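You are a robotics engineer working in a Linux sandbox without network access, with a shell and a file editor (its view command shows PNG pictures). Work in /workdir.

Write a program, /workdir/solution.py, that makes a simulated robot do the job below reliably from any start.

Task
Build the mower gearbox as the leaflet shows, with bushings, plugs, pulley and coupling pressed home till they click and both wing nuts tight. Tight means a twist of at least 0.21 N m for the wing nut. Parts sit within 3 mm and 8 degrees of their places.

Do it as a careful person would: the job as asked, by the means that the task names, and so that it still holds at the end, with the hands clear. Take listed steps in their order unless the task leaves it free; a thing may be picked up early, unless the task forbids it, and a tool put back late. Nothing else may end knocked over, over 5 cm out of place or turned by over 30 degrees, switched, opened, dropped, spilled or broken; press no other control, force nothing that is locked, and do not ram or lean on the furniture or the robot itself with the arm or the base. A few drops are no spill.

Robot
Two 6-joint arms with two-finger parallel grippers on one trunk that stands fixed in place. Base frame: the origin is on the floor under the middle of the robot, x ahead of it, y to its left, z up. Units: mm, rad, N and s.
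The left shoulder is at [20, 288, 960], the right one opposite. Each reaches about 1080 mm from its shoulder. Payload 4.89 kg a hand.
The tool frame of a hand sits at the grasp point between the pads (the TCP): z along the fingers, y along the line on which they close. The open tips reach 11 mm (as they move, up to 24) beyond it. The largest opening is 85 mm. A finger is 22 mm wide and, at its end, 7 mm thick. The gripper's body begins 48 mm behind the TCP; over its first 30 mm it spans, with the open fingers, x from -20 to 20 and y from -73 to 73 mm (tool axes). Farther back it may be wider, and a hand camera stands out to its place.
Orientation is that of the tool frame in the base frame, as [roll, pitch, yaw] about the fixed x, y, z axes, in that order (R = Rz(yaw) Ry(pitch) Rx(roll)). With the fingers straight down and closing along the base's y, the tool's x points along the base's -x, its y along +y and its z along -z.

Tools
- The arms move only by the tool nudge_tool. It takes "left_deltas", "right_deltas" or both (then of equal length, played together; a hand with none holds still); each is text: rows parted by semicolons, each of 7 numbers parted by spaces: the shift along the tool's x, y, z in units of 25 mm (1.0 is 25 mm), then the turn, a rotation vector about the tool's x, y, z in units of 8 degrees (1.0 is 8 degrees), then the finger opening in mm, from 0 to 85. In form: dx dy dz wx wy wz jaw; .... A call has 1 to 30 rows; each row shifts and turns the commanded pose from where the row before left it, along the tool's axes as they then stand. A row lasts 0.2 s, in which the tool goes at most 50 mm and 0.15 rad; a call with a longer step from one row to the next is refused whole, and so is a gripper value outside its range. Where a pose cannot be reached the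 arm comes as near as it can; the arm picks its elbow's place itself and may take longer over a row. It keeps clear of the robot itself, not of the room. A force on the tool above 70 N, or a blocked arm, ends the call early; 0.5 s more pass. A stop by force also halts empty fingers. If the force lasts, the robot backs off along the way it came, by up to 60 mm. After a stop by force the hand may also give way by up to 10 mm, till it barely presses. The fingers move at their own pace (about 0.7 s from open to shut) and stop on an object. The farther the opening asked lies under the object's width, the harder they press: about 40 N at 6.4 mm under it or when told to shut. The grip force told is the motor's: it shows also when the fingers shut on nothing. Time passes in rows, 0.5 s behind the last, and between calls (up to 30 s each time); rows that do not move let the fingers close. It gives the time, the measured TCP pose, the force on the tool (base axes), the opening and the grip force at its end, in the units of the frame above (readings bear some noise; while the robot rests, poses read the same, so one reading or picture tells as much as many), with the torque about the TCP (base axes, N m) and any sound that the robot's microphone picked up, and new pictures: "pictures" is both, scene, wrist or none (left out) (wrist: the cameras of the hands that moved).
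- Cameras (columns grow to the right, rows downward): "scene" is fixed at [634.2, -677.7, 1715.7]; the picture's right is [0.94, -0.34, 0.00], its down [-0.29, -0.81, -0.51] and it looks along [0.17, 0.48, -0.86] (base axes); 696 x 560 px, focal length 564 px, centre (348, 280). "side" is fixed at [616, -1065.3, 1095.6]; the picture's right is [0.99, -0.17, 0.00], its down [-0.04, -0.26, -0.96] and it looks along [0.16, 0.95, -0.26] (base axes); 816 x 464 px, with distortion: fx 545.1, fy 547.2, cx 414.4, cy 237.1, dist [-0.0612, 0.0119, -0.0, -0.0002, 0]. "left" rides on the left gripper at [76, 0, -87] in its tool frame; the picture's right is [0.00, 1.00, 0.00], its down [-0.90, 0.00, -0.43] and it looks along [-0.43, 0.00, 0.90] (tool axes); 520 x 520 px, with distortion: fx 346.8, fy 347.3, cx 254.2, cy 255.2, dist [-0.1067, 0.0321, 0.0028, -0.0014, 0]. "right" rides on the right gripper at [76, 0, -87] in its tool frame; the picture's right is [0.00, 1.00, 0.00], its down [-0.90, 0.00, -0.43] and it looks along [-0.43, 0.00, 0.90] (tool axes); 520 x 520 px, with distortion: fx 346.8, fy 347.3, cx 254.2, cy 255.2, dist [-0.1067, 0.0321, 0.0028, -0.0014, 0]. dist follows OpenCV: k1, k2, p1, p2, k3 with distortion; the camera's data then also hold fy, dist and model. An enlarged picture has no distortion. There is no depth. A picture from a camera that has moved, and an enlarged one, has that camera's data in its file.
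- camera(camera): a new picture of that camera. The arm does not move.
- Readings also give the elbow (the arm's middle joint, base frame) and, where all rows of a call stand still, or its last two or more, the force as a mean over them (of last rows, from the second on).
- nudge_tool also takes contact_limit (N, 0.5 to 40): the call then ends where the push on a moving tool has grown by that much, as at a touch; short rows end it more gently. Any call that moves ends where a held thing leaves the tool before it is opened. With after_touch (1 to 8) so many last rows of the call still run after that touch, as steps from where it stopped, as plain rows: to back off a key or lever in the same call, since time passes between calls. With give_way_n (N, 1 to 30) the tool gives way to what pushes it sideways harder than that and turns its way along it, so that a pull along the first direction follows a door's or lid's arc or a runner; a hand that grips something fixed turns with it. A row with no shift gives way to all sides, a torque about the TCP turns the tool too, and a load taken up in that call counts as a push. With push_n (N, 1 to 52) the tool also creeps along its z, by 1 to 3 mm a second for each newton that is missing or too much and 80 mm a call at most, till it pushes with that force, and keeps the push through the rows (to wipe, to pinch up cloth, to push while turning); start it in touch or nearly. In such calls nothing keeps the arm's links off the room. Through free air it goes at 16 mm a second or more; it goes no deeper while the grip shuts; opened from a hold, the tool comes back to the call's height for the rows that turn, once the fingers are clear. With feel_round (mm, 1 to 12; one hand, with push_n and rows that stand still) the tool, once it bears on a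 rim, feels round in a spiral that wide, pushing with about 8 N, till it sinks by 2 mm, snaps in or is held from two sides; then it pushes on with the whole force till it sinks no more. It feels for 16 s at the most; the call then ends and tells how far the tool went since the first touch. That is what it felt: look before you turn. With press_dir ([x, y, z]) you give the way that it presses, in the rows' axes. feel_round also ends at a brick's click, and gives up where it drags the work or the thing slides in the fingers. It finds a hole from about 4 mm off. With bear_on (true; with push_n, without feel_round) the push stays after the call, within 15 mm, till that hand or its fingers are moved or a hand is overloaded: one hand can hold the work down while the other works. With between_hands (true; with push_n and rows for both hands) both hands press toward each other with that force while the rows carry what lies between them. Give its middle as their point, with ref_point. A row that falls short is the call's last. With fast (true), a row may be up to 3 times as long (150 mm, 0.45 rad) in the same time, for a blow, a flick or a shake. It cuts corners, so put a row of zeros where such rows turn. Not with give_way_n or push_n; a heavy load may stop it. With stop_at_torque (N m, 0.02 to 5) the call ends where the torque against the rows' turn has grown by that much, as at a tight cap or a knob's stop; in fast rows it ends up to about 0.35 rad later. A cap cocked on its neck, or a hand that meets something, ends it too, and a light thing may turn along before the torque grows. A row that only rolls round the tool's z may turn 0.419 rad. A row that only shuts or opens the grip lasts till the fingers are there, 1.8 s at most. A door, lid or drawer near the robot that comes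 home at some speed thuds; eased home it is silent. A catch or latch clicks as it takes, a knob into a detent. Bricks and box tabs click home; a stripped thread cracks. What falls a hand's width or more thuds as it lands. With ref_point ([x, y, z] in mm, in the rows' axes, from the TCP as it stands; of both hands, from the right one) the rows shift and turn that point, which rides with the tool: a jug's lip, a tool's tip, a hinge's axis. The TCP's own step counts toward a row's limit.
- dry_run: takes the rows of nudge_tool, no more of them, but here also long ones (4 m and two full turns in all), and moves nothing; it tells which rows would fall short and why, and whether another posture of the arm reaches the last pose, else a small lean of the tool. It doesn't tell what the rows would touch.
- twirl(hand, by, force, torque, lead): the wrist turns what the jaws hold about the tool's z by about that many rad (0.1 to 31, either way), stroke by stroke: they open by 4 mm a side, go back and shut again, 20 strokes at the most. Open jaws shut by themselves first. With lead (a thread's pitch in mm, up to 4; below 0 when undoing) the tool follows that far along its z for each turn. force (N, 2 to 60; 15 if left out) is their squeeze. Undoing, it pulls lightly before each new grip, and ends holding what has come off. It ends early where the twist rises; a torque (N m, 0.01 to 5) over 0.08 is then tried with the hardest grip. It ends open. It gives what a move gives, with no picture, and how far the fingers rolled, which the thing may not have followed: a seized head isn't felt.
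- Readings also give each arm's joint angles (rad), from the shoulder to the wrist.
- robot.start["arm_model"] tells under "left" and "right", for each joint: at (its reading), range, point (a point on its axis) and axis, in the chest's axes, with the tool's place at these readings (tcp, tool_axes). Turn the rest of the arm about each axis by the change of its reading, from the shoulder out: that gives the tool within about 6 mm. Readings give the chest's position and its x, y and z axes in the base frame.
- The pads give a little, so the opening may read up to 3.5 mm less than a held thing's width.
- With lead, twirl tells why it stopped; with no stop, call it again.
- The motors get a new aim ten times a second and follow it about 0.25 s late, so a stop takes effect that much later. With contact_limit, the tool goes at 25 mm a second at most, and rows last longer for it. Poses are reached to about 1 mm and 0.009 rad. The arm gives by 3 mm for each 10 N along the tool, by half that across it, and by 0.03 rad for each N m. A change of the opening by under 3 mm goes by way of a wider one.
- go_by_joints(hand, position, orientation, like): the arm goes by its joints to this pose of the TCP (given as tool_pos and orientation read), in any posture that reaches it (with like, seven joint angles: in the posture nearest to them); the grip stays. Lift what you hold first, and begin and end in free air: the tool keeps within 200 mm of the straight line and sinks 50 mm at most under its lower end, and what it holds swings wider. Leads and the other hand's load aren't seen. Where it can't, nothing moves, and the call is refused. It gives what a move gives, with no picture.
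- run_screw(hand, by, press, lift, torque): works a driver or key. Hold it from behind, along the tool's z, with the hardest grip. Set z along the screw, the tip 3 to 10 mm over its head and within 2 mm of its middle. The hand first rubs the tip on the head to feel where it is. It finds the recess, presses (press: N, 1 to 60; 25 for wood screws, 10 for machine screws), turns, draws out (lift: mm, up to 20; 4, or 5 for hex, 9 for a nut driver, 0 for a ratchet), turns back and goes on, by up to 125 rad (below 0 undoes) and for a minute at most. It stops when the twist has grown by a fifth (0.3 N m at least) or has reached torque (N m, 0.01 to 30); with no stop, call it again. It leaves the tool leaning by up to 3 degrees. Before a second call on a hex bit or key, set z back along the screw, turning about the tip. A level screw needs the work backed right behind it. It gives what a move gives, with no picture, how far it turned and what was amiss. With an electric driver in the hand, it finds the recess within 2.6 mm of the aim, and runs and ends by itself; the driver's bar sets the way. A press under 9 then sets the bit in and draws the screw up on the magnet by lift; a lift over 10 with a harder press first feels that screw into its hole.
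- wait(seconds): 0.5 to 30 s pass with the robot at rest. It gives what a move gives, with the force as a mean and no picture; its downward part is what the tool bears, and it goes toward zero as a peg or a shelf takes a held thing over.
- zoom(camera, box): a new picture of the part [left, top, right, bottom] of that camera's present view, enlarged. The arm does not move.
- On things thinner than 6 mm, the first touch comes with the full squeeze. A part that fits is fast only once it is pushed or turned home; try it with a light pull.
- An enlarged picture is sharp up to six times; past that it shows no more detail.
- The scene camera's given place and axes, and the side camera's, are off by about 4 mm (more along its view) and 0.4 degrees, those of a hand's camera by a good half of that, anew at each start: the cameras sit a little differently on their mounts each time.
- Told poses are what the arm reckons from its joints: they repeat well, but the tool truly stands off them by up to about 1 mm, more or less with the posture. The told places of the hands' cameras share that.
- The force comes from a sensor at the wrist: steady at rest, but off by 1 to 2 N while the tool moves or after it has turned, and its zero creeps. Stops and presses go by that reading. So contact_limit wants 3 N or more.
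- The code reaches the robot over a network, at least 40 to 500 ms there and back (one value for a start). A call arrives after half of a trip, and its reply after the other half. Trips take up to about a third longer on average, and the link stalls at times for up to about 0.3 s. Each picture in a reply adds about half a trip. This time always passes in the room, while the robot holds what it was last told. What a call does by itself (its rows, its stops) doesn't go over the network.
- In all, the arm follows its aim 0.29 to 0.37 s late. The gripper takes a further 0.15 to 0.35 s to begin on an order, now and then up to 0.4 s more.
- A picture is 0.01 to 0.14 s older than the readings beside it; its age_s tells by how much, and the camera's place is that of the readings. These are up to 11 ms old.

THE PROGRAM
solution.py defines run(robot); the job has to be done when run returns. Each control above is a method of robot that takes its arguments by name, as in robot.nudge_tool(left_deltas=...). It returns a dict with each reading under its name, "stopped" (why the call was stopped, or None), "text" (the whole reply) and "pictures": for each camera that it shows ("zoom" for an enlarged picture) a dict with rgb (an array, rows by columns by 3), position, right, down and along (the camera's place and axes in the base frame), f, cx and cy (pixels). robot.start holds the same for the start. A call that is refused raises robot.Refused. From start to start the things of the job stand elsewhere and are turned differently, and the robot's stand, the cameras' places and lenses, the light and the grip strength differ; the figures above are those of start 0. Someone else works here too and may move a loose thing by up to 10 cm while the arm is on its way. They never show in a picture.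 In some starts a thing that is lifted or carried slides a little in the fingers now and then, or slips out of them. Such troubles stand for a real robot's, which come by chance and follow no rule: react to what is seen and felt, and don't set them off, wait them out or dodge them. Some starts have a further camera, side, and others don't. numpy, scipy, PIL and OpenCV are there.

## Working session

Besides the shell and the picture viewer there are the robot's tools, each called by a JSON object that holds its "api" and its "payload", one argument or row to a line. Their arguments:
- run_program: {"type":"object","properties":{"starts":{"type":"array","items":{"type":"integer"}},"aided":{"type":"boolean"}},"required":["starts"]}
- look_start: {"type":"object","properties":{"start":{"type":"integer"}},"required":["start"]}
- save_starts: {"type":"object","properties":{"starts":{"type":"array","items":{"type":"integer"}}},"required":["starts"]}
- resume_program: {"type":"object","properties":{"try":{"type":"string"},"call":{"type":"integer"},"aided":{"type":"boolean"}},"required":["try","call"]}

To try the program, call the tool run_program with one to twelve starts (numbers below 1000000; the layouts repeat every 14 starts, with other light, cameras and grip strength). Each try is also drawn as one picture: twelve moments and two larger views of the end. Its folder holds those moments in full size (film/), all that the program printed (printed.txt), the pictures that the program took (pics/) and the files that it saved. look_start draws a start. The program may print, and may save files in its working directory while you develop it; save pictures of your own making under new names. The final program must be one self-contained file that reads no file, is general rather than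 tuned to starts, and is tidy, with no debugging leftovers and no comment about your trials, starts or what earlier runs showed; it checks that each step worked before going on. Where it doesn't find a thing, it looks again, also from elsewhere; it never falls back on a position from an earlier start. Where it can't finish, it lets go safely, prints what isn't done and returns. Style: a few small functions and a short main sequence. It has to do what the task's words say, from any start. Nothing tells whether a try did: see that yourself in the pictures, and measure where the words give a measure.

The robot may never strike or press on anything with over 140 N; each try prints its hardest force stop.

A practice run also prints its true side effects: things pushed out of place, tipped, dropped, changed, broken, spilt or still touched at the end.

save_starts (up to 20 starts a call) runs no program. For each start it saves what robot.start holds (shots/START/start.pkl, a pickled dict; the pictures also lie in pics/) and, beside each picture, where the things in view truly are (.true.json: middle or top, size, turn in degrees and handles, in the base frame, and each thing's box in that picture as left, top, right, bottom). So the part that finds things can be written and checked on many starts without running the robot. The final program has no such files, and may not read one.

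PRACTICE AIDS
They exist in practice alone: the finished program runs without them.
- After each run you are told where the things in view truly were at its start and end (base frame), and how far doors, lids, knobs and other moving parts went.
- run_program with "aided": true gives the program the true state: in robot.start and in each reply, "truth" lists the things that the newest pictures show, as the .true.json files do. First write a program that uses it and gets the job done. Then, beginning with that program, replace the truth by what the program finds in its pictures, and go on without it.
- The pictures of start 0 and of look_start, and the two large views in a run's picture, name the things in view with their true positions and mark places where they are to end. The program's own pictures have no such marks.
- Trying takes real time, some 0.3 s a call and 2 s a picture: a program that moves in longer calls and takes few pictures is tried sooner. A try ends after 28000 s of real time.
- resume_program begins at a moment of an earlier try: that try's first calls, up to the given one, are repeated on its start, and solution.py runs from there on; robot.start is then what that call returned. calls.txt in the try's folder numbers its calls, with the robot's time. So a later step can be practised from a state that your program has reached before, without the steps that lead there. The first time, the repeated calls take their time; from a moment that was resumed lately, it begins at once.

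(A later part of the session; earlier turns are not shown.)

```bash
cd /workdir/dev/src; cat 20_vision.py
```

```text
# ---------------------------------------------------------------- pictures

def slopes(image):
    return np.array([cv2.Sobel(image, -1, dx, 1 - dx, scale=0.125) for dx in (1, 0)])


def doubled(normals):
    """Directions at twice their angle, so that opposite ones are the same."""
    x, y = normals.T
    return np.c_[x * x - y * y, 2 * x * y]


class View:
    """A pinhole picture with its camera's pose, its edges and its colours."""

    def __init__(self, picture, pose, white=None):
        self.rgb, self.f = picture["rgb"], picture["f"]
        self.lens = np.array([[self.f, 0, picture["cx"]], [0, self.f, picture["cy"]], [0, 0, 1]])
        self.place(pose)
        self.soft = cv2.GaussianBlur(np.sqrt(self.rgb.astype(np.float32) / 255), (0, 0), 0.8)
        self.free = np.zeros(self.rgb.shape[:2], np.float32)
        self.free[3:-3, 3:-3] = 1
        self.white = self.table_colour() if white is None else white
        self.maps = {}

    def place(self, pose):
        self.pose, self.eye, self.matrix = pose, pose[:3, 3], self.lens @ inv(pose)[:3]

    def table_colour(self):
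        pixels = self.rgb[::4, ::4].reshape(-1, 3).astype(np.float32)
        light = pixels.min(1)
        return np.median(pixels[light >= np.percentile(light, 50)], axis=0)

    def project(self, points, moves=None):
        """The points' pixels; with moves, a row of pixels for each point."""
        seen = np.moveaxis(points @ self.matrix[:, :3].T + self.matrix[:, 3], -1, 0)
        if moves is not None:
            seen = np.float32(seen)[:, :, None] + np.float32(self.matrix[:, :3] @ moves.T)[:, None]
        depth = np.maximum(seen[2], 1)
        return np.stack([seen[0] / depth, seen[1] / depth], -1)

    def grain(self, point):
        """The mm that a pixel spans at this point."""
        return (point - self.eye) @ self.pose[:3, 2] / self.f

    def normals(self, points, tangents):
        way = unit(self.project(points + 0.05 * tangents) - self.project(points))
        return np.c_[way[:, 1], -way[:, 0]]

    def blot(self, points):
        """Marks the picture as of no use where these points' hull shows."""
        cv2.fillConvexPoly(self.free, cv2.convexHull(np.clip(self.project(points), -9e3, 9e3).astype(np.int32)), 0)

    def read(self, image, pixels):
        pixels = np.asarray(pixels, np.float32)
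        flat = pixels.reshape(len(pixels), -1, 2)
        return cv2.remap(image, flat, None, cv2.INTER_LINEAR).reshape(pixels.shape[:-1] + image.shape[2:])

    def edge_map(self, blur):
        """The edges' directions as doubled angles, so that clutter and flats both average to nothing."""
        if blur not in self.maps:
            gx, gy = slopes(cv2.GaussianBlur(self.soft, (0, 0), blur / 2))
            xx, xy, yy = (cv2.GaussianBlur((a * b).sum(2), (0, 0), blur / 2) for a, b in ((gx, gx), (gx, gy), (gy, gy)))
            total = xx + yy
            total = 0.75 * total + 0.25 * cv2.dilate(total, np.ones((2 * blur + 3,) * 2)) + (FAINT / np.sqrt(blur)) ** 2
            self.maps[blur] = np.dstack([xx - yy, 2 * xy]) * (self.free / total)[..., None]
        return self.maps[blur]

    def paint_map(self, paint):
        """From 0 to 1, how much each pixel looks like this paint."""
        if "hsv" not in self.maps:
            self.maps["hsv"] = cv2.cvtColor(self.soft ** 2 * np.float32(255 / self.white), cv2.COLOR_RGB2HSV)
        if paint not in self.maps:
            hue, strength, light = cv2.split(self.maps["hsv"])
            hues, strengths, lights = PAINTS[paint]
            match = np.interp(strength, strengths, (0, 1, 1, 0)) * np.interp(light, lights, (0, 1, 1, 0))
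            if hues:
                match *= np.interp((hue - hues[0]) % 360 + hues[0], hues, (0, 1, 1, 0))
            self.maps[paint] = match.astype(np.float32) * self.free
        return self.maps[paint]

    def paint_share(self, points, paints, moves=np.zeros((1, 3))):
        """For each move, the share of the points that show their paint."""
        pixels = self.project(points, moves)
        return sum(self.read(self.paint_map(p), pixels[paints == p]).sum(0) for p in set(paints)) / len(points)

    def outline(self, thing, others=(), most=2000):
        """The points and directions, in its own frame, of the thing's edges that face the camera."""
        shape, eye = thing.shape, carried(inv(thing.pose), self.eye)
        points, tangents = (np.vstack(pair) for pair in zip((shape.edges, shape.tangents), shape.contours(eye)))
        keep = np.flatnonzero(np.abs((tangents * unit(eye - points)).sum(1)) < 0.95)
        keep = keep[spread(len(keep), most)]
        points, tangents = points[keep], tangents[keep]
        keep = ~shape.hides(points, eye)
        for other in others:
            keep[keep] = ~other.hides(carried(thing.pose, points[keep]), self.eye)
        return points[keep], tangents[keep]

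    def edges_of(self, thing, others, most):
        """The outline's points in the base frame, and their normals in the picture."""
        points, tangents = self.outline(thing, others, most)
        points = carried(thing.pose, points)
        return points, self.normals(points, tangents @ thing.pose[:3, :3].T)

    def patches(self, thing, others=(), most=200):
        """A few visible points of the thing's skin, and their paints."""
        some = np.flatnonzero(thing.shape.paints != "paper")
        some = some[spread(len(some), most)]
        points, paints = carried(thing.pose, thing.shape.skin[some]), thing.shape.paints[some]
        keep = np.ones(len(points), bool)
        for other in (thing, *others):
            keep[keep] = ~other.hides(points[keep], self.eye)
        return points[keep], paints[keep]

    def painted(self, thing, others=()):
        """The share of what shows of the thing that has its paint."""
        points, paints = self.patches(thing, others)
        if not len(points):
            return 0.0
        return self.paint_share(points, paints)[0] / max(self.read(self.free, self.project(points)).mean(), 0.1)


FAINT = 0.012
ANY = (-1, 0, 9, 10)
PAINTS = {  # where hue, strength and lightness (against the table) begin, are full, and end
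    "red": ((-30, -15, 10, 18), (0.25, 0.5, 9, 10), ANY),
    "copper": ((5, 15, 35, 48), (0.15, 0.4, 9, 10), ANY),
    "wood": ((10, 20, 36, 45), (0.15, 0.3, 9, 10), ANY),
    "brass": ((28, 38, 60, 75), (0.1, 0.3, 9, 10), ANY),
    "yellow": ((30, 40, 58, 70), (0.3, 0.55, 9, 10), ANY),
    "green": ((90, 120, 170, 190), (0.1, 0.3, 9, 10), ANY),
    "blue": ((185, 200, 230, 250), (0.2, 0.45, 9, 10), ANY),
    "black": (None, ANY, (-1, 0, 0.45, 0.7)),
    "slate": (None, (-1, 0, 0.35, 0.5), (-1, 0, 0.65, 0.85)),
    "grey": (None, (-1, 0, 0.2, 0.35), (0.15, 0.3, 9, 10)),
    "steel": (None, (-1, 0, 0.5, 0.8), (0.05, 0.2, 9, 10)),
    "cream": (None, (-1, 0, 0.25, 0.4), (0.25, 0.5, 9, 10)),
}


def spread(count, most):
    """The indices of at most so many out of count, drawn evenly."""
    return np.unique((np.arange(most) * 0.618034 % 1 * count).astype(int)) if count > most else np.arange(count)


def rarity(normals):
    """Weights for edge points such that a few that run their own way count as much as many that run alike."""
    bins = np.round(np.arctan2(normals[:, 1], normals[:, 0]) * 4 / np.pi).astype(int) % 4
    weights = 1 / (np.bincount(bins)[bins] + 0.08 * len(bins))
    return weights / weights.sum()


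def scan(view, thing, moves, step, others=()):
    """Scores the thing at each of these moves, which lie a step apart. A few points weed out most of them."""
    points, normals = view.edges_of(thing, others, 220)
    patches, paints = view.patches(thing, others, 60)
    if len(points) < 12 or not len(patches):
        return np.zeros(len(moves))
    ways, shares = np.float32(doubled(normals)), np.cumsum(rarity(normals))
    edges = view.edge_map(int(np.clip(np.round(0.8 * step / view.grain(thing.middle)), 1, 6)))

    def rate(moves, few):
        some, spots = np.searchsorted(shares, (np.arange(2 * few) + 0.5) / (2 * few)), spread(len(patches), few)
        pixels = view.project(points[some], moves)
        shown = np.maximum(view.read(view.free, pixels[::3]).mean(0), 0.7)
        edge = (view.read(edges, pixels) @ ways[some, :, None]).mean(0)[:, 0]
        return blend(edge / shown, view.paint_share(patches[spots], paints[spots], moves) / shown)

    score = np.zeros(len(moves))
    likely = np.argsort(-rate(moves, 10))[:len(moves) // 30 + 200] if len(moves) > 500 else slice(None)
    score[likely] = rate(moves[likely], 80)
    return score


def blend(edge, paint):
    return edge * (0.35 + 0.65 * np.minimum(paint / 0.8, 1))


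def grid(reach, step, axes=np.eye(3)[:2]):
    """Moves along two axes, as rows and columns."""
    a, b = (np.arange(-n, n + 1) * step for n in np.ceil(np.broadcast_to(reach, 2) / step))
    return a[:, None, None] * axes[0] + b[:, None] * axes[1]


def peaks(score, apart, least):
    """The grid places of the score's local maxima, best first."""
    tops = np.argwhere((score >= cv2.dilate(score, np.ones((2 * apart + 1,) * 2))) & (score > least))
    return sorted(map(tuple, tops), key=lambda top: -score[top])


def edge_pulls(view, pose, outline, reach):
    """For the outline's points: where they are, how far off (mm) the nearest edge lies in the picture,
    along which way, and how much that edge counts."""
    points = carried(pose, outline[0])
    pixels = view.project(points)
    normals = view.normals(points, outline[1] @ pose[:3, :3].T)
    grain = view.grain(points)
    span = max(reach / np.median(grain), 1.5)
    offsets = np.linspace(-1, 1, 25) * (span + 1)
    line = pixels[:, None] + offsets[:, None] * normals[:, None]
    ways = np.stack([normals, normals[:, ::-1] * (1, -1)])[:, :, None]
    across, beside = (((view.read(view.soft, line + 0.7 * way) - view.read(view.soft, line - 0.7 * way)) ** 2).sum(2)
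                      for way in ways)
    slope = np.sqrt(across)
    before, top, after = slope[:, :-2], slope[:, 1:-1], slope[:, 2:]
    at = offsets[1:-1] + (before - after) / np.minimum(before - 2 * top + after, -1e-9) / 2 * (offsets[1] - offsets[0])
    clear = (np.maximum(across - 2 * beside, 0) / (across + beside + (1.4 * FAINT) ** 2))[:, 1:-1]
    weight = (top >= before) & (top > after) & (view.read(view.free, line)[:, 1:-1] > 0.99)
    weight = weight * clear * np.exp(-2 * np.minimum(np.abs(at) / span, 3) ** 2)
    best = (np.arange(len(points)), (weight * top ** 0.3).argmax(1))
    pull = normals @ view.matrix[:2, :3] - (normals * pixels).sum(1)[:, None] * view.matrix[2, :3]
    return points, np.where(weight[best] > 0, at[best], 0) * grain, pull / view.f, weight[best]


def twist_rows(points, pulls, about):
    """How the pulled distances change with a move (mm) and a spin (degrees) about a point."""
    return np.c_[pulls, np.radians(np.cross(points - about, pulls))]


STANDING = np.diag([5, 5, 0.15, 0.02, 0.02, 10])


def fit(views, thing, slack=STANDING, reach=2.0, others=()):
    """Lays the thing's edges on the pictures'. The columns of slack are the moves and spins about its middle
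    that it may well be off by. Returns the thing so placed, with its score in the two views that show it best."""
    outlines = {view: view.outline(thing, others, 1200) for view in views}
    outlines = {view: outline for view, outline in outlines.items() if len(outline[0]) >= 12}
    if not outlines:
        return Thing(thing.kind, thing.pose, 0.0)
    about, pose, amounts = thing.middle, thing.pose, np.zeros(slack.shape[1])
    grain = views[0].grain(about)
    for span in np.geomspace(reach, min(reach, 0.3 + 1.2 * abs(grain)), 7):
        edges = [edge_pulls(view, pose, outline, span) for view, outline in outlines.items()]
        points, off, pulls, weight = map(np.concatenate, zip(*edges))
        weight = weight / (0.35 + grain) ** 2
        rows = twist_rows(points, pulls, about) @ slack
        amounts += np.linalg.solve(rows.T * weight @ rows + np.eye(len(amounts)), rows.T * weight @ off - amounts)
        pose = thing.moved(*np.split(slack @ amounts, 2)).pose
    found, scores = Thing(thing.kind, pose), [0.0] * (len(views) - len(outlines))
    rows = twist_rows(points, pulls, found.middle)
    found.firmness = rows.T * weight @ rows
    for (view, outline), (points, _, _, weight) in zip(outlines.items(), edges):
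        shares = rarity(view.normals(points, outline[1] @ pose[:3, :3].T))
        shown = max(view.read(view.free, view.project(points)) @ shares, 0.25 if thing.shape.size > 50 else 0.5)
        scores.append(blend(weight @ shares / shown, view.painted(found, others)).item())
    found.score = np.mean(sorted(scores)[-2:])
    return found


LOOSE = np.diag([5, 5, 5, 0.5, 0.5, 2])


def floor(places, things):
    """How high over the table the things rise at each of these places."""
    points = np.vstack([thing.points() for thing in things])
    near = cKDTree(points[:, :2]).query(places[..., :2], 24, distance_upper_bound=5)[1]
    return np.r_[points[:, 2] - TABLE, 0][near].max(-1)


def candidates(view, thing, reach, step, swing, others=(), least=0.0, upon=()):
    """The best matches for the thing shifted within reach and turned within swing, best first.
    Where it comes over one of the things in upon, it is taken to lie on that."""
    count = max(1, round(np.radians(swing) * thing.span / step))
    turns = [thing.moved(spin=UP * yaw) for yaw in (np.arange(count) - (count - 1) / 2) * 2 * swing / count]
    moves = grid(reach, step)
    if upon:
        moves[..., 2] = floor(thing.middle + moves, upon)
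    scores = np.stack([scan(view, t, moves.reshape(-1, 3), step, others).reshape(moves.shape[:2]) for t in turns])
    best, which = scores.max(0), scores.argmax(0)
    return [turns[which[top]].moved(moves[top], score=best[top]) for top in peaks(best, 3, least)]


def locate(view, thing, reach, swing=0, slack=STANDING, others=()):
    """Finds the thing again within so many mm and degrees of where it is thought to be."""
    step = max(view.grain(thing.middle), reach / 15, thing.span / 45, 0.5)
    best = candidates(view, thing, reach, step, swing, others, -1)[0]
    return fit([view], best, slack, 1 + step, others)


def detect(view, thing, reach, step, most, known=(), upon=()):
    """Things of this kind and stance, turned any way, within reach of this one's place.
    What would lie behind or within a known thing is passed over."""
    guesses = candidates(view, thing, reach, step, thing.period / 2, least=0.1, upon=upon)
    in_sight = (guess for guess in guesses[:6 * most] if not any(guess.behind(other, view.eye) for other in known))
    swing = thing.period / 2 if thing.period <= 90 else np.degrees(1.5 * step / thing.span)
    return [locate(view, guess, 1.5 * step, swing, others=guess.neighbours(known)) for guess in itertools.islice(in_sight, most)]


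def adjust_mount(shots, things):
    """From views of things at rest, each with the index of its thing, works out how the camera truly sits.
    Returns that correction, and the things as they stand in this arm's reckoning."""
    mount = np.eye(4)
    play = np.diag(np.square([0.2, 0.2, 0.2, 0.1, 0.1, 0.1]))
    prior = np.diag(1 / np.square([2.5, 2.5, 2.5, 0.25, 0.25, 0.25] + [9, 9, 0.6, 0.04, 0.04, 9] * len(things)))
    told, total = [view.pose for view, _ in shots], np.zeros(len(prior))
    for reach in (9, 2, 1):
        left, right = prior.copy(), -prior @ total
        for (view, k), pose in zip(shots, told):
            view.place(pose @ mount)
            thing = things[k]
            seen = locate(view, thing, reach, 0, LOOSE) if reach > 2 else fit([view], thing, LOOSE, reach)
            if seen.score < 0.25:
                continue
            axes, rows = view.pose[:3, :3], np.zeros((6, len(prior)))
            rows[:3, :3] = rows[3:, 3:6] = -axes
            rows[:3, 3:6] = np.radians(np.cross(thing.middle - view.eye, axes.T)).T
            rows[:, 6 + 6 * k:12 + 6 * k] = np.eye(6)
            weighted = rows.T @ seen.firmness @ inv(np.eye(6) + play @ seen.firmness)
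            left += weighted @ rows
            right += weighted @ np.r_[seen.middle - thing.middle, turn_between(thing.pose, seen.pose)]
        change = np.linalg.solve(left, right)
        total += change
        mount = shift(*total[:3]) @ turn(*total[3:6])
        things = [t.moved(c[:3], c[3:]) for t, c in zip(things, change[6:].reshape(-1, 6))]
    return mount, things
```

```bash
cd /workdir/dev/src; cat 25_fallen.py 30_arm.py
```

```text
# ---------------------------------------------------------------- things that lie any way

SECTORS = 8


def sector(normals):
    return np.arctan2(normals[:, 1], normals[:, 0]) * SECTORS / np.pi


def sharp_edges(view, paints):
    """The pixels and normals of the edges by these paints that are too sharp for shadows."""
    steep = slopes(view.soft)
    steep = np.take_along_axis(steep, norm(steep, axis=0).argmax(2)[None, ..., None], 3)[..., 0]
    fine = norm(norm(slopes(view.soft - cv2.GaussianBlur(view.soft, (0, 0), 2.5)), axis=0), axis=2)
    least = 0.004 + 2 * np.median(fine)
    thin = cv2.Canny(*np.int16(1e4 * steep), 1e4 * least, 1.6e4 * least, L2gradient=True)
    painted = cv2.dilate(np.max([view.paint_map(paint) for paint in paints], axis=0), np.ones((9, 9)))
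    rows, columns = np.nonzero((thin > 0) & (fine > least) & (painted > 0.4) & (cv2.erode(view.free, np.ones((7, 7))) > 0))
    return np.c_[columns, rows], unit(steep[:, rows, columns].T)


class Strays:
    """The edges in a view that no known thing accounts for and that a part of this kind could."""

    def __init__(self, view, kind, known, place):
        self.view, self.grain = view, view.grain(place)
        grain, marks = self.grain, [np.full((1, 4), 1e4)]
        for thing in known:
            if view.read(view.free, view.project(thing.points()[::7])).any():
                others = thing.neighbours(known, 0)
                thing = fit([view], thing, LOOSE, 5, others) if thing.shape.size > 50 else thing
                points, normals = view.edges_of(thing, others, 4000)
                marks.append(np.c_[grain * view.project(points), 3 * doubled(normals)])
                for print_on in (solid for solid in thing.shape.solids if solid.paint == "paper"):
                    view.blot(carried(thing.pose, print_on.foot))
        pixels, normals = sharp_edges(view, set(SHAPES[kind].paints))
        stray = cKDTree(np.vstack(marks)).query(np.c_[grain * pixels, 3 * doubled(normals)])[0] > 3.2
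        blank = np.ones((SECTORS, *view.free.shape), np.uint8)
        for k in range(SECTORS):
            columns, rows = pixels[stray & (np.abs(wrapped(sector(normals) - k, SECTORS)) < 0.9)].T
            blank[k, rows, columns] = 0
        self.gaps = np.minimum([grain * cv2.distanceTransform(sheet, cv2.DIST_L2, 3) for sheet in blank], 200).astype(np.float32)
        self.maps = {}

    def crowding(self, points, shape):
        """From 0 to 1, whether there are enough stray edges round each point for the shape to lie there."""
        width = int(1.5 * shape.size / self.grain)
        length = cv2.boxFilter(np.float32(self.gaps.min(0) == 0), -1, (width, width), normalize=False) * self.grain
        close = self.gaps.min(0) < 3 + 0.45 * shape.radius
        return self.view.read(np.float32(np.tanh(length / shape.size / 5) * close), self.view.project(points))

    def rater(self, thing, step):
        """A function that tells for some moves, from so many points, how well the thing's edges meet stray ones."""
        if step not in self.maps:
            near = np.exp(-(self.gaps / (0.6 * step + 0.4)) ** 2)
            self.maps[step] = np.vstack(near - 0.5 * near.mean(0)).astype(np.float32) / 0.875
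        points, normals = self.view.edges_of(thing, (), 220)
        shares, height = np.cumsum(rarity(normals)), len(self.view.free)
        sheets = np.round(sector(normals)) % SECTORS * height

        def rate(moves, count):
            some = np.searchsorted(shares, (np.arange(count) + 0.5) / count)
            pixels = self.view.project(points[some], moves)
            pixels[..., 1] = np.clip(pixels[..., 1], 0, height - 1) + sheets[some, None]
            return self.view.read(self.maps[step], pixels).mean(0)

        return rate


def attitudes(shape, apart=13):
    """Turns, about so many degrees apart, that show the shape in every way that it can lie."""
    top = 90 if shape.two_way else 180
    rolls = np.arange(0, 180, 1.2 * apart) if shape.symmetry == 180 else [0]
    return [turn(z=yaw) @ turn(y=tip) @ turn(z=roll - yaw) for tip in np.linspace(0, top, round(top / apart) + 1)
            for yaw in np.linspace(0, 360, max(1, round(360 * np.sin(np.radians(tip)) / apart)), endpoint=False) for roll in rolls]


def best_move(strays, thing, moves, step):
    """The thing at that move at which it meets the stray edges of all views best."""
    raters = [stray.rater(thing, step) for stray in strays]
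    for count, keep in ((8, 400), (30, 40), (120, 1)):
        if len(moves) > keep:
            scores = np.mean([rate(moves, count) for rate in raters], axis=0)
            moves = moves[np.argsort(-scores)[:keep]]
    return thing.moved(moves[0], score=scores.max())


def climb(strays, thing, step):
    """Moves and turns the thing step by step as long as it meets the stray edges better."""
    shape, cube = thing.shape, np.array(list(itertools.product((0, -1, 1, -2, 2), repeat=3)))
    spins = np.diag(np.degrees(1.5 * step / np.array([shape.size, shape.size, shape.radius])))[:3 if shape.symmetry else 2]
    thing = best_move(strays, thing, step * cube, step)
    for _ in range(8):
        turned = [best_move(strays, thing.moved(spin=thing.pose[:3, :3] @ spin), step * cube, step) for spin in (*spins, *-spins)]
        if best_of(turned).score <= thing.score:
            break
        thing = best_of(turned)
    return thing


def best_of(things):
    return max(things, key=lambda thing: thing.score)


def any_way(views, kind, place, reach, known):
    """The part that lies, tilted and turned any way, round the place. Its score tells how well it meets
    the stray edges. From a single view its height is a guess."""
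    shape = SHAPES[kind]
    step = max(shape.size / 12, 1.6)
    strays = [Strays(view, kind, known, place) for view in views]
    heights = np.arange(0, 100, step) if len(views) > 1 else np.array([15])
    middles = on_table(place) + grid(reach, step)[:, :, None] + heights[:, None] * UP
    votes = np.mean([stray.crowding(middles, shape) for stray in strays], axis=0).ravel()
    moves = middles.reshape(-1, 3)[np.argsort(-votes)[:min((votes > 0.4).sum(), 20000)]] - place
    if len(moves) < 2:
        return Thing(kind, shift(*place), 0.0)
    centred = shift(z=-shape.height / 2)
    guesses = [best_move(strays, Thing(kind, shift(*place) @ attitude @ centred), moves, step) for attitude in attitudes(shape)]
    for keep, finer in ((8, 1.5), (4, 2.5), (2, 4)):
        guesses.sort(key=lambda guess: -guess.score)
        guesses = [climb(strays, guess, max(step / finer, 0.8)) for guess in guesses[:keep]]
    DEV["moves"] = (votes > 0.4).sum(), (votes > votes[norm(middles.reshape(-1, 3) - DEV.get('T', 0), axis=1).argmin()]).sum(), round(votes[norm(middles.reshape(-1, 3) - DEV.get('T', 0), axis=1).argmin()] * 100)  # dev
    return best_of(guesses)

# ---------------------------------------------------------------- the arms

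TOLD_MOUNT = np.array([[0, -0.9029, -0.4298, 76], [1, 0, 0, 0], [0, -0.4298, 0.9029, -87], [0, 0, 0, 1]])
PAD = 11.0


def down(yaw, lean=0.0):
    """The fingers down, closing across the yaw's heading and swung toward it by the lean."""
    return turn(z=yaw) @ turn(y=-lean) @ np.diag([-1.0, 1, -1, 1])


def slant(vector, yaw):
    """The angle from straight up to the vector, toward the yaw's heading."""
    return np.degrees(np.arctan2(vector @ turn(z=yaw)[:3, 0], vector[2]))


def yaw_and_lean(pose):
    yaw = heading(pose[:3, 1]) - 90
    return np.array([yaw, -slant(-pose[:3, 2], yaw)])


def tip_depth(opening):
    """How far the fingertips reach beyond the TCP."""
    return np.interp(opening, (25, 40, 55, 70, 85), (24, 22.5, 20, 16.3, 10.9))


def hand_boxes(inner, outer, margin):
    """The low and high corners, in the tool's frame, of what the hand fills while its opening
    goes from inner to outer. The margin counts once at the fingertips and more farther back."""
    tip, near, far = tip_depth(inner), inner / 2, outer / 2
    finger = [(-PAD, near, tip - 7, PAD, far + 7, tip, 1), (-PAD, near, tip - 36, PAD, far + 13, tip - 7, 1),
              (-14, near + 4, tip - 50, 14, far + 26, tip - 34, 1.5), (-20, near + 4, -52, 20, far + 41, tip - 50, 2)]
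    body = [(-20, -75, -80, 20, 75, -46, 2), (-38, -45, -300, 38, 45, -75, 3),
            (-57, -17, -118, -33, 17, -78, 3), (30, -20, -125, 100, 20, -76, 3)]
    parts = np.array(finger + [(x0, -y1, z0, x1, -y0, z1, k) for x0, y0, z0, x1, y1, z1, k in finger] + body)
    grown = margin * parts[:, 6:]
    return np.stack([parts[:, :3] - grown * (1, 0, 0) - grown * (0, 1, 0) * (parts[:, 1:2] < 0),
                     parts[:, 3:6] + grown * (1, 0, 0) + grown * (0, 1, 0) * (parts[:, 4:5] > 0)], 1)


def corners(boxes):
    return np.stack([boxes[..., pick, range(3)] for pick in itertools.product((0, 1), repeat=3)], -2)


def headroom(pose, boxes, tops, table=TABLE):
    """How far boxes at this pose could sink before they meet the table or one of the points."""
    outline = carried(pose, corners(boxes).reshape(-1, 3))
    low, high = outline.min(0), outline.max(0)
    near = carried(inv(pose), tops[((tops[:, :2] > low[:2]) & (tops[:, :2] < high[:2])).all(1)])
    crossings = (boxes[:, :, None] - near) / (pose[2, :3] + 1e-9)
    enter, leave = crossings.min(1).max(2), crossings.max(1).min(2)
    return enter[enter < leave].min(initial=low[2] - table)


def camera_pose(picture):
    pose = shift(*picture["position"])
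    pose[:3, :3] = np.array([picture["right"], picture["down"], picture["along"]]).T
    return pose


class Arm:
    """One arm with its gripper and its camera. Every move sets out from the measured pose."""

    def __init__(self, robot, side, sounds):
        self.robot, self.side, self.sounds = robot, side, sounds
        self.sign = 1 if side == "right" else -1
        self.shoulder = np.array([60.0, -420 * self.sign, 960])
        self.home = shift(450, -450 * self.sign, 1050) @ down(0)
        self.lens = robot.start["pictures"][side]
        self.mount, self.offset, self.white = np.eye(4), np.zeros(3), None
        self.gaps = [(camera_pose(self.lens) @ inv(TOLD_MOUNT))[:3, 3] - robot.start[f"{side}_tool_pos"]]
        self.jaw, self.held = 85.0, None
        self.note(robot.start)

    def note(self, reply):
        self.reading = np.array(reply[f"{self.side}_tool_pos"])
        self.pose = shift(*(self.reading + np.median(self.gaps[-9:], axis=0) + self.offset))
        self.pose[:3, :3] = Rotation.from_euler("xyz", reply[f"{self.side}_orientation"]).as_matrix()
        self.width, self.torque = reply[f"{self.side}_grip_width"], np.array(reply[f"{self.side}_torque"])
        self.force = np.array(reply[f"{self.side}_contact_force"])
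        self.listen(reply)

    def listen(self, reply):
        for line in reply["text"].splitlines():
            if line.startswith("heard"):
                self.sounds.update(re.findall(r"\w+", line))

    @property
    def load(self):
        """The held part as it lies in the base frame."""
        return Thing(self.held.kind, self.pose @ self.held.pose)

    def hold(self, part):
        self.held = Thing(part.kind, inv(self.pose) @ part.pose)

    def posture(self, pose):
        """For this pose: the mm of reach to spare, the arm's heading and the roll of its wrist."""
        wrist = pose[:3, 3] - 242 * pose[:3, 2] - self.shoulder
        way = heading(wrist) - self.sign * np.degrees(np.arcsin(133.3 / max(norm(wrist[:2]), 134)))
        across = turn(z=way)[:3, 1]
        link = unit(np.cross(across, pose[:3, 2]))
        roll = np.degrees(np.arctan2(pose[:3, 1] @ link, pose[:3, 0] @ link))
        return 817 - norm(wrist + 99.9 * link - self.sign * 133.3 * across), way, roll

    def reaches(self, pose, rise=0.0):
        """Whether the arm gets to the pose, and from there straight up by the rise."""
        spare, _, roll = self.posture(pose)
        return abs(roll) < 168 and min(spare, self.posture(shift(z=rise) @ pose)[0]) > 7

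    def bearing(self, pose):
        """The pose's place, yaw and lean, with the yaw counted the way round that the wrist goes."""
        (yaw, lean), (_, way, roll) = yaw_and_lean(pose), self.posture(pose)
        return np.r_[pose[:3, 3], way + roll + wrapped(yaw - way - roll), lean]

    def send(self, rows, **options):
        """Runs the rows. Returns whether they ran to their end."""
        for k in range(0, len(rows), 30):
            text = "; ".join(" ".join(f"{value:.5f}" for value in row) for row in rows[k:k + 30])
            reply = self.robot.nudge_tool(**{f"{self.side}_deltas": text}, **options)
            self.note(reply)
            log(self, reply)  # dev
            if self.held and self.width < 3:
                part, self.held = self.load, None
                raise Lost(part)
            if reply["stopped"]:
                return False
        return True

    def rows(self, poses, stride):
        """The rows that lead from each pose to the next; a pose given twice makes a pause."""
        rows = []
        for start, end in zip(poses, poses[1:]):
            move, spin = end[:3, 3] - start[:3, 3], start[:3, :3].T @ turn_between(start, end)
            count = int(max(norm(move) / stride, norm(spin) / 8)) + 1
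            for k in range(count):
                axes = (start @ turn(*spin * k / count))[:3, :3]
                rows.append([*axes.T @ move / count / 25, *spin / count / 8, self.jaw])
        return rows

    def go(self, pose, stride=25.0, **options):
        """Goes straight to the pose and settles there."""
        return self.send(self.rows([self.pose, pose, pose], stride), **options)

    def carry(self, pose):
        """Brings the held part straight to this pose."""
        return self.go(pose @ inv(self.held.pose), 8.0)

    def roll(self, angle, stride, **options):
        """Turns the fingers clockwise, as seen from above."""
        count = int(abs(angle) / stride) + 1
        return self.send([[0, 0, 0, 0, 0, angle / count / 8, self.jaw]] * count, **options)

    def rise(self, by):
        return self.go(shift(z=by) @ self.pose, 12.0)

    def sink(self, by, limit, stride=4.0):
        """Goes down, but no farther than to a touch of this force."""
        return self.go(shift(z=-by) @ self.pose, stride, contact_limit=limit)

    def grip(self, jaw):
        self.jaw = jaw
        self.send([[0] * 6 + [jaw]])

    def let_go(self):
        self.held = None
        self.grip(min(self.width + 8, 85))

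    def way_to(self, goal):
        """Closely spaced poses from here to the goal, drawn in where they would be out of reach."""
        marks = np.linspace(self.bearing(self.pose), self.bearing(goal), 13)
        for mark in marks[1:-1]:
            while self.posture(shift(*mark[:3] + 40 * UP) @ down(*mark[3:]))[0] < 7 and mark[0] > 300:
                mark[:2] -= 5 * unit(mark[:2] - self.shoulder[:2])
        steps = np.diff(marks, axis=0)
        run = np.r_[0, np.cumsum(np.maximum(norm(steps[:, :2], axis=1) / 24, norm(steps[:, 3:], axis=1) / 7.5) + 1e-6)]
        at = np.linspace(0, run[-1], int(run[-1]) + 2)
        return [shift(*mark[:3]) @ down(*mark[3:]) for mark in np.array([np.interp(at, run, c) for c in marks.T]).T]

    def travel(self, goal, tops, jaw=None):
        """Goes up, over everything on the way, and down to the goal. The jaw is set once it is up."""
        widths = (self.width, self.width if jaw is None else jaw)
        boxes = hand_boxes(min(widths), max(widths), 5)
        if self.held:
            load = self.held.points()
            boxes = np.vstack([boxes, [[load.min(0) - (8, 8, 0), load.max(0) + (8, 8, 0)]]])
        way = self.way_to(goal)
        heights = maximum_filter1d([pose[2, 3] + max(0, 15 - headroom(pose, boxes, tops)) for pose in way], 3)
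        heights = [max(heights - 20 * np.abs(np.arange(len(way)) - k)) for k in range(len(way))]
        way = [shift(z=z - pose[2, 3]) @ pose for pose, z in zip(way, heights)]
        rows = self.rows([self.pose, way[0], way[0]], 15.0)
        self.jaw = self.jaw if jaw is None else jaw
        arrived = self.send(rows + self.rows(way + way[-1:], 33.0) + self.rows([way[-1], goal, goal], 20.0))
        if not arrived or norm((self.pose - goal)[:3, 3]) > 8:
            raise Mishap(f"the {self.side} arm was stopped on its way")

    def box_round(self, points):
        """The square of the camera's picture that holds these points."""
        lens, seen = self.lens, carried(inv(self.pose @ TOLD_MOUNT @ self.mount), points)
        rays = np.clip(seen[:, :2] / np.maximum(seen[:, 2:], 1), -0.8, 0.8)
        pixels = rays * (1 + lens["dist"][0] * (rays ** 2).sum(1, keepdims=True)) * lens["f"] + (lens["cx"], lens["cy"])
        size = min(lens["rgb"].shape[:2])
        half = np.clip(np.ptp(pixels, axis=0).max() / 2, size / 12 + 1, size / 2 - 20)
        middle = np.clip((pixels.min(0) + pixels.max(0)) / 2, half, size - half)
        return [int(value) for value in np.r_[middle - half, middle + half]]

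    def look(self, points):
        """A picture of these points, with the fingers blotted out."""
        reply = self.robot.zoom(camera=self.side, box=self.box_round(points))
        self.listen(reply)
        picture = reply["pictures"]["zoom"]
        told = camera_pose(picture)
        self.gaps.append((told @ inv(TOLD_MOUNT))[:3, 3] - self.reading)
        told = shift(*self.offset) @ told
        self.pose = told @ inv(TOLD_MOUNT)
        view = View(picture, told @ self.mount, self.white)
        self.white = view.white
        fingers = hand_boxes(self.width, self.width, 0.5)[:8]
        fingers[:, 0, 0] = 0
        for finger in corners(fingers):
            view.blot(carried(self.pose, finger))
        keep_view(self, view, reply)  # dev
        return view
```

```bash
cd /workdir/dev/src; cat 40_bench.py 50_plan.py
```

```text
# ---------------------------------------------------------------- the bench

COUNTS = {"bushing": 4, "pinion": 1, "pin": 2, "gear": 2, "spacer": 2, "output": 1, "gasket": 1, "cover": 1,
          "nut": 2, "plug": 2, "pulley": 1, "coupling": 1}
BIG_THINGS = {  # where to look first, the pose to try there, and how far the thing may be turned from it
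    "base": ((870, -200), turn(z=-90), 25), "rack": ((930, -330), turn(z=-90), 45),
    "leaflet": ((1050, -50), np.eye(4), 25), "gasket": ((900, 200), shift(z=14), 90), "cover": ((800, 220), np.eye(4), 90),
}
SMALL_THINGS = [Thing(kind, np.eye(4)) for kind in COUNTS if kind not in ("pin", *BIG_THINGS)]
CELLS = [np.array([x, y, TABLE]) for row, y in enumerate((-570, -360, -150, 60, 270))
         for x in (690, 860, 1030)[::1 - 2 * (row % 2)]]
SEEN = 0.38


class Bench:
    """The arms and all that is known to be on the table."""

    def __init__(self, robot):
        self.sounds = Counter()
        self.arms = [Arm(robot, side, self.sounds) for side in ("right", "left")]
        self.busy = self.arms[0]
        self.fixtures = {}   # by kind: what stays where it is
        self.built = {}      # by step: the parts on their seats
        self.loose = []      # the parts still to be taken
        self.ghosts = []     # what a closer look or a grip has shown not to be there
        self.last_seen = {}  # by kind: where a missing part was

    @property
    def fixed(self):
        return [*self.fixtures.values(), *self.built.values()]

    @property
    def things(self):
        return self.fixed + self.loose

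    def missing(self, kind):
        return sum(thing.kind == kind for thing in self.things) < COUNTS[kind]

    def forget(self, thing):
        self.loose.remove(thing)
        self.ghosts.append(thing)
        self.last_seen.setdefault(thing.kind, thing.middle)

    def tops(self, but=None):
        """The highest point over each bit of the table that something covers."""
        points = np.vstack([[0, 0, 0]] + [thing.points() for thing in self.things if thing is not but])
        points = points[np.argsort(-points[:, 2])]
        return points[np.unique(np.round(points[:, :2] / 2) @ (1, 4096), return_index=True)[1]]

    def travel(self, arm, goal, jaw=None):
        """Takes the arm to the goal, once the other one is out of the way."""
        if arm is not self.busy:
            self.busy.travel(self.busy.home, self.tops())
            self.busy = arm
        arm.travel(goal, self.tops(), jaw)

    def hover(self, arm, pose, jaw, least):
        """Takes the hand over this pose, clear of all that it will pass between."""
        clear = headroom(pose, hand_boxes(0, jaw, 5), self.tops())
        self.travel(arm, shift(z=max(least, 16 - clear)) @ pose, jaw)


def square(centre, reach):
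    return centre + grid(reach, reach).reshape(-1, 3)


def on_table(point):
    return np.r_[point[:2], TABLE]


def viewpoint(bench, point, distance, yaw, lean, arms):
    """An arm and a pose, near this yaw and lean, from which its camera has the point in the middle."""
    arms = arms or sorted(bench.arms, key=lambda arm: norm(point - arm.shoulder) - 60 * (arm is bench.busy))
    tops, boxes = bench.tops(), hand_boxes(85, 85, 5)
    changes = itertools.product((0, -25, 25, -50, 50), range(0, 41, 8), range(len(arms)), (0, 30, 60))
    for more_yaw, more_lean, k, farther in sorted(changes, key=lambda change: np.abs(change) @ (1, 1, 20, 0.2)):
        axes = down(yaw + more_yaw, lean + more_lean)
        pose = shift(*point - (axes @ TOLD_MOUNT @ shift(z=distance + farther))[:3, 3]) @ axes
        if arms[k].reaches(pose) and headroom(pose, boxes, tops) > 12:
            return arms[k], pose
    return None, None


def look_at(bench, point, distance, reach, yaw=0.0, lean=0.0, arms=None):
    """A view of the square round the point, or None where no camera gets there."""
    arm, pose = viewpoint(bench, point, distance, yaw, lean, arms)
    if arm is None:
        return None
    with contextlib.suppress(Mishap):
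        bench.travel(arm, pose, 85)
        return arm.look(point + square(0, reach) @ (arm.pose @ TOLD_MOUNT)[:3, :3].T)


def find_big(bench, kind):
    """Finds one of the large things in a wide view, from elsewhere if that leaves doubt."""
    place, stance, swing = BIG_THINGS[kind]
    place = on_table(bench.last_seen.get(kind, place))
    stances = [stance, np.eye(4)] if kind == "gasket" and kind in bench.last_seen else [stance]
    best = Thing(kind, stance, 0.0)
    for move, yaw in (((0, 0, 0), 0), ((-120, -80, 0), 20), ((0, 150, 0), -25), ((0, -150, 0), 25), ((80, 0, 0), -25)):
        view = look_at(bench, place + move, 520, 300, yaw, 8)
        guesses = [guess for stance in stances if view
                   for guess in candidates(view, Thing(kind, shift(*place + move) @ stance), 220, 6, swing, least=0.15)[:3]]
        best = max([best] + [locate(view, locate(view, guess, 9, 3), 4) for guess in guesses], key=lambda thing: thing.score)
        say("big", best)  # dev
        if best.score > 0.45:
            break
    if best.score < 0.3:
        raise Trouble(f"the {kind} was not found")
    return best


def calibrate(bench, arm, things):
    """Looks at the things from all sides to learn how the arm's camera sits; the base comes first.
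    Returns the things as measured, with the base standing where it was known to."""
    outlooks = [(205, yaw, 0) for yaw in (-135, -45, 45, 135)] + [(260, 0, 28), (420, 0, 0)]
    shots = []
    for k, thing in reversed(list(enumerate(things))):
        for distance, yaw, lean in outlooks if k == len(things) - 1 else outlooks[1:3]:
            view = look_at(bench, on_table(thing.middle) + 35 * UP, distance, 80, yaw, lean, [arm])
            shots += [(view, k)] if view else []
    arm.mount, measured = adjust_mount(shots, things)
    offset = (things[0].pose - measured[0].pose)[:3, 3] * (UP if len(things) == 1 else 1)
    arm.offset += offset
    arm.pose = shift(*offset) @ arm.pose
    say("mount", arm.side, arm.mount[:3, 3], turn_between(np.eye(4), arm.mount), offset, len(shots))  # dev
    return [thing.moved(offset) for thing in measured]


def same_spot(a, b):
    return norm((a.middle - b.middle)[:2]) < 0.8 * max(a.span, b.span, 10)


def take_stock(bench, found):
    """Adds the best of what was found to the loose things, but none twice and none too many."""
    for thing in sorted(found, key=lambda thing: -thing.score - 0.2 * (thing.kind == "gear")):
        alike = [other for other in bench.ghosts + bench.fixed
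                 if other.kind == thing.kind and abs(other.pose[:3, 2] @ thing.pose[:3, 2]) > 0.85]
        taken = thing.neighbours(bench.loose + alike, 0)
        if thing.score > SEEN and bench.missing(thing.kind) and not any(same_spot(thing, other) for other in taken):
            bench.loose.append(thing)
            say("stock", thing) if bench.built or bench.ghosts or bench.last_seen else None  # dev


def sweep(bench, cells, wanted, yaw, known, upon=()):
    """Looks over the cells for the wanted things, each given in a stance at the origin."""
    found = []
    for cell in cells:
        view = look_at(bench, cell, 420, 143, yaw)
        for thing in wanted if view else ():
            found += detect(view, Thing(thing.kind, shift(*cell) @ thing.pose), 135, 2.2, COUNTS[thing.kind] + 1, known, upon)
    return found


def search(bench, kind):
    """Looks for a missing part in every stance: round where it was last seen, then all over,
    and at last for everything anew, from another side."""
    say("search", kind, bench.last_seen.get(kind))  # dev
    if kind in BIG_THINGS:
        bench.loose.append(find_big(bench, kind))
        return
    wanted = [Thing(kind, stance) for stance in SHAPES[kind].stances + [shift(z=-12)] * (kind == "pin")]
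    near = on_table(bench.last_seen.get(kind, CELLS[4]))
    cells = sorted(CELLS, key=lambda cell: norm(cell - near))
    for cell, yaw in [(near, yaw) for yaw in (0, 70, -70)] + [(cell, -20) for cell in cells]:
        take_stock(bench, sweep(bench, [cell], wanted, yaw, bench.things, bench.fixed))
        if not bench.missing(kind):
            return
    found = sweep(bench, CELLS, SMALL_THINGS + wanted, 60, bench.fixed)
    bench.loose, bench.ghosts = [thing for thing in bench.loose if thing.kind in ("pin", *BIG_THINGS)], []
    take_stock(bench, found)


def survey(bench):
    """Finds everything on the table and sets both cameras true."""
    (right, left), fixtures = bench.arms, bench.fixtures
    left.travel(left.home, bench.tops())
    for kind in ("base", "rack", "leaflet"):
        fixtures[kind] = find_big(bench, kind)
    bench.loose = [Thing("pin", fixtures["rack"].pose @ hole @ shift(z=6)) for hole in RACK_HOLES[2:]]
    fixtures["base"] = calibrate(bench, right, [fixtures["base"]])[0]
    found = sweep(bench, CELLS[:9], SMALL_THINGS, 0, bench.things)
    bench.loose += [find_big(bench, "gasket"), find_big(bench, "cover")]
    fixtures["stand"] = Thing("stand", shift(z=-14) @ bench.loose[-2].pose)
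    bench.loose[-1] = calibrate(bench, left, [fixtures["base"], bench.loose[-1]])[1]
    take_stock(bench, found + sweep(bench, CELLS[9:], SMALL_THINGS, 0, bench.things))
    for kind in filter(bench.missing, COUNTS):
        search(bench, kind)

# ---------------------------------------------------------------- planning

# band: the stretch of the part's axis that the pads may cover. mouth: where, over the table, its foot meets
# what guides it. low, high: how far over its seat it is let go at best and at worst. press: the force that
# clicks it home. gap: how far the fingertips part to press on it without touching a pin in its middle.
Handling = namedtuple("Handling", "band mouth low high press gap", defaults=(0, 0))
HANDLING = {
    "bushing": Handling((11, 21), 34, 9, 14, press=10, gap=13),
    "pinion": Handling((60, 83), 37, -1, 6),
    "pin": Handling((48, 66), 37, -1, 6),
    "gear": Handling((11.5, 21), 82, 0, 5, gap=14),
    "spacer": Handling((2, 11), 82, 1, 20, gap=13),
    "output": Handling((62, 83), 37, -1, 6),
    "gasket": Handling((-3, 1.5), 91, 1, 18),
    "cover": Handling((36, 48), 91, -1, 2.5),
    "nut": Handling((2, 14), 91, 4.5, 10),
    "plug": Handling((7.5, 14.6), 89.5, 1.5, 4, press=12),
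    "pulley": Handling((20, 27), 99, 3, 13, press=9),
    "coupling": Handling((13, 22), 99, 8, 17, press=24),
}
GASKET_GRIPS = [(turn(z=half) @ at, cost) for half in (0, 180) for at, cost in
                [(shift(x, 36.35), 0) for x in (-36, 36)]
                + [(shift(1.5 * PITCH) @ turn(z=-a) @ shift(y=36.35), 25) for a in (30, 60, 90, 120, 150)]]
LEANS = np.arange(-65, 66, 5)
Target = namedtuple("Target", "point tilt facings low high")
Plan = namedtuple("Plan", "part target arm grip width spare goal drop")


def is_lying(thing):
    return 10 < tilt(thing.pose) < 170


def pinch_points(thing, askew):
    """Where the fingertips' edge may cross the thing, with the hand's yaw there and what that costs.
    Askew, a lying thing may be taken by its ends, or so that it swings round as the fingers shut."""
    low, high = HANDLING[thing.kind].band
    if thing.kind == "gasket":
        places = [(thing.pose @ at @ shift(z=max(low, TABLE + 0.2 - thing.pose[2, 3])), cost) for at, cost in GASKET_GRIPS]
        return [(at[:3, 3], heading(at[:3, 0]) + half, cost) for at, cost in places for half in (0, 180)]
    if is_lying(thing):
        shares = (0.8,) if thing.kind == "nut" else (0, 0.3, 0.6)
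        grips = [(carried(thing.pose, UP * (low + share * (high - low))), 0, 40 * share) for share in shares]
        grips += [(thing.middle, off, cost) for off, cost in ((0, 0), (90, 30), (20, 30), (-20, 30), (40, 60), (-40, 60)) if askew]
        return [(point, heading(thing.pose[:3, 2]) + off + half, cost) for point, off, cost in grips for half in (0, 180)]
    point = thing.middle + UP * (low - thing.shape.height / 2)
    if thing.shape.symmetry == 180:
        return [(point, heading(thing.pose[:3, 0]) + yaw, yaw % 180 / 2) for yaw in (0, 90, 180, 270)]
    return [(point, yaw, 0) for yaw in range(0, 360, 15)]


def pinch(thing, point, yaw, lean):
    """The pose of the fingertips' middle for this grip. Leaning, they take the thing near their lower corner."""
    sine = abs(np.sin(np.radians(lean)))
    if is_lying(thing):
        aside = max(0, PAD - (point[2] - thing.points()[:, 2].min() - 1.5) / max(sine, 0.01))
    else:
        aside = min(7, 14 * sine)
        point = point + UP * (PAD - aside) * sine
    return shift(*point) @ down(yaw, lean) @ shift(-np.sign(lean) * min(aside, PAD - 2))


def girth(thing, tips):
    """From where to where, along the closing line, the thing lies between pads with these tips."""
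    x, y, z = carried(inv(tips), thing.points()).T
    between = y[(np.abs(x) < PAD) & (z < 0) & (z > -37) & (np.abs(y) < (8 if thing.kind == "gasket" else 45))]
    return (between.min(), between.max()) if len(between) else (0, 0)


def either_way(thing):
    """The thing, and turned end for end if that makes no difference to it."""
    flipped = Thing(thing.kind, thing.pose @ shift(z=thing.shape.height) @ turn(x=180))
    return [thing, flipped] if thing.shape.two_way and tilt(thing.pose) > 10 else [thing]


def lean_cost(lean):
    return abs(lean) * (0.5 if lean > 0 else 0.75) + lean ** 2 / 100


def grip_options(bench, thing, target):
    """The arms, grips and margins with which the thing could be brought to the target's tilt, cheapest first."""
    options, as_it_is = [], target.tilt is None
    for part in either_way(thing):
        for (point, yaw, cost), lean in itertools.product(pinch_points(part, as_it_is), LEANS):
            swings = [0] if as_it_is else {wrapped(slant(part.pose[:3, 2], yaw) - side) for side in (-target.tilt, target.tilt)}
            for swing, arm, margin in itertools.product(swings, bench.arms, (4.0, 1.5)):
                effort = abs(wrapped(yaw - yaw_and_lean(arm.pose)[0])) / 30 + 6 * (arm is not bench.busy) + 14 * (margin < 3)
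                if abs(lean + swing) <= LEANS[-1]:
                    options.append((cost + effort + lean_cost(lean) + lean_cost(lean + swing),
                                    arm, margin, part, point, yaw, lean, lean + swing))
    return [option[1:] for option in sorted(options, key=lambda option: option[0])]


def end_poses(part, grip, end_lean, target):
    """The hand's poses in which the part so gripped is at the target, the least turned first."""
    held = Thing(part.kind, down(0, end_lean) @ inv(grip) @ part.pose)
    foot = np.r_[held.middle[:2], held.points()[:, 2].min()]
    facing = heading(held.pose[:3, 2 if is_lying(held) else 0])
    yaws = np.arange(0, 360, 15) if target.facings is None else np.array(target.facings) - facing
    return [shift(*target.point) @ turn(z=yaw) @ shift(*-foot) @ down(0, end_lean)
            for yaw in sorted(yaws, key=lambda yaw: abs(wrapped(yaw - yaw_and_lean(grip)[0])) + abs(wrapped(yaw)) / 2)]


def hand_room(pose, width, spare, margin, tops):
    """The headroom of a hand that opens by the spare from this width; its tips need no margin to the table."""
    return headroom(pose, hand_boxes(width, width + 2 * spare, margin), tops, TABLE - margin * abs(pose[2, 0]))


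def plan_move(bench, thing, target):
    """The best way to take the thing to the target, or None."""
    tops, drops = bench.tops(thing), {}
    rise = min(max(target.point[2] + 90 - TABLE, 90), 840 - target.point[2] + 25)

    def drop_at(arm, pose, width, margin):
        key = (arm.side, margin, round(width), *np.round(pose[:3].ravel(), 1))
        if key not in drops:
            drops[key] = max(target.low, 0.8 - hand_room(pose, width, 4, margin, tops)) if arm.reaches(pose, rise) else np.inf
        return drops[key]

    for arm, margin, part, point, yaw, lean, end_lean in grip_options(bench, thing, target):
        tips = pinch(part, point, yaw, lean)
        if not arm.reaches(tips @ shift(z=-24), 60):
            continue
        low, high = girth(part, tips)
        width, spare = high - low, margin + 2.5
        grip = tips @ shift(y=(low + high) / 2, z=-tip_depth(width))
        if not 4 < width < 70 or hand_room(grip, width, spare, margin, tops) < 0.1:
            continue
        for goal in end_poses(part, grip, end_lean, target):
            drop = drop_at(arm, goal, width, margin)
            if drop <= max(target.low, target.high - 1.5):
                return Plan(part, target, arm, grip, width, spare, goal, drop)
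    return None


def free_spots(bench, thing):
    """Places on the table before the base with room for the thing and the hand, the handiest first."""
    base, tops = bench.fixtures["base"].middle, bench.tops(thing)
    spots = (np.r_[base[:2], TABLE] + (-65, -50, 0) + grid((80, 340), 20)).reshape(-1, 3)
    room = cKDTree(tops[:, :2]).query(spots[:, :2])[0] - thing.shape.size
    cost = norm((spots - base)[:, :2] + (130, 0), axis=1) + 0.5 * norm(spots - thing.middle, axis=1) - 6 * np.minimum(room, 50)
    chosen = []
    for spot in spots[room > 8][np.argsort(cost[room > 8])]:
        if all(norm(spot - other) > 70 for other in chosen):
            chosen.append(spot)
    return chosen[:4]


def way_stations(bench, thing):
    """Where to set the thing down if it cannot go to its seat at once: upright, else on its side, else as it is."""
    on_side = [tilt(pose) for pose in thing.shape.stances if 45 < tilt(pose) < tilt(thing.pose) - 20][:1]
    drop = 0.5 if thing.shape.height > 30 else 5.5
    return [Target(spot, slope, None if slope == 0 else (180, 150, 210), -1, drop)
            for slope in [0, *on_side, None] for spot in free_spots(bench, thing)]


def plan_for(bench, thing, seat):
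    """The plan that takes the thing to its seat, or else to a way station."""
    plan = plan_move(bench, thing, seat)
    for target in () if plan else way_stations(bench, thing):
        plan = plan or plan_move(bench, thing, target)
    if plan is None:
        raise Trouble(f"no hand can take the {thing.kind}")
    say("plan", thing, plan.arm.side, yaw_and_lean(plan.grip), yaw_and_lean(plan.goal), (plan.width, plan.spare, plan.drop), "seat" if plan.target is seat else plan.target.point)  # dev
    return plan
```

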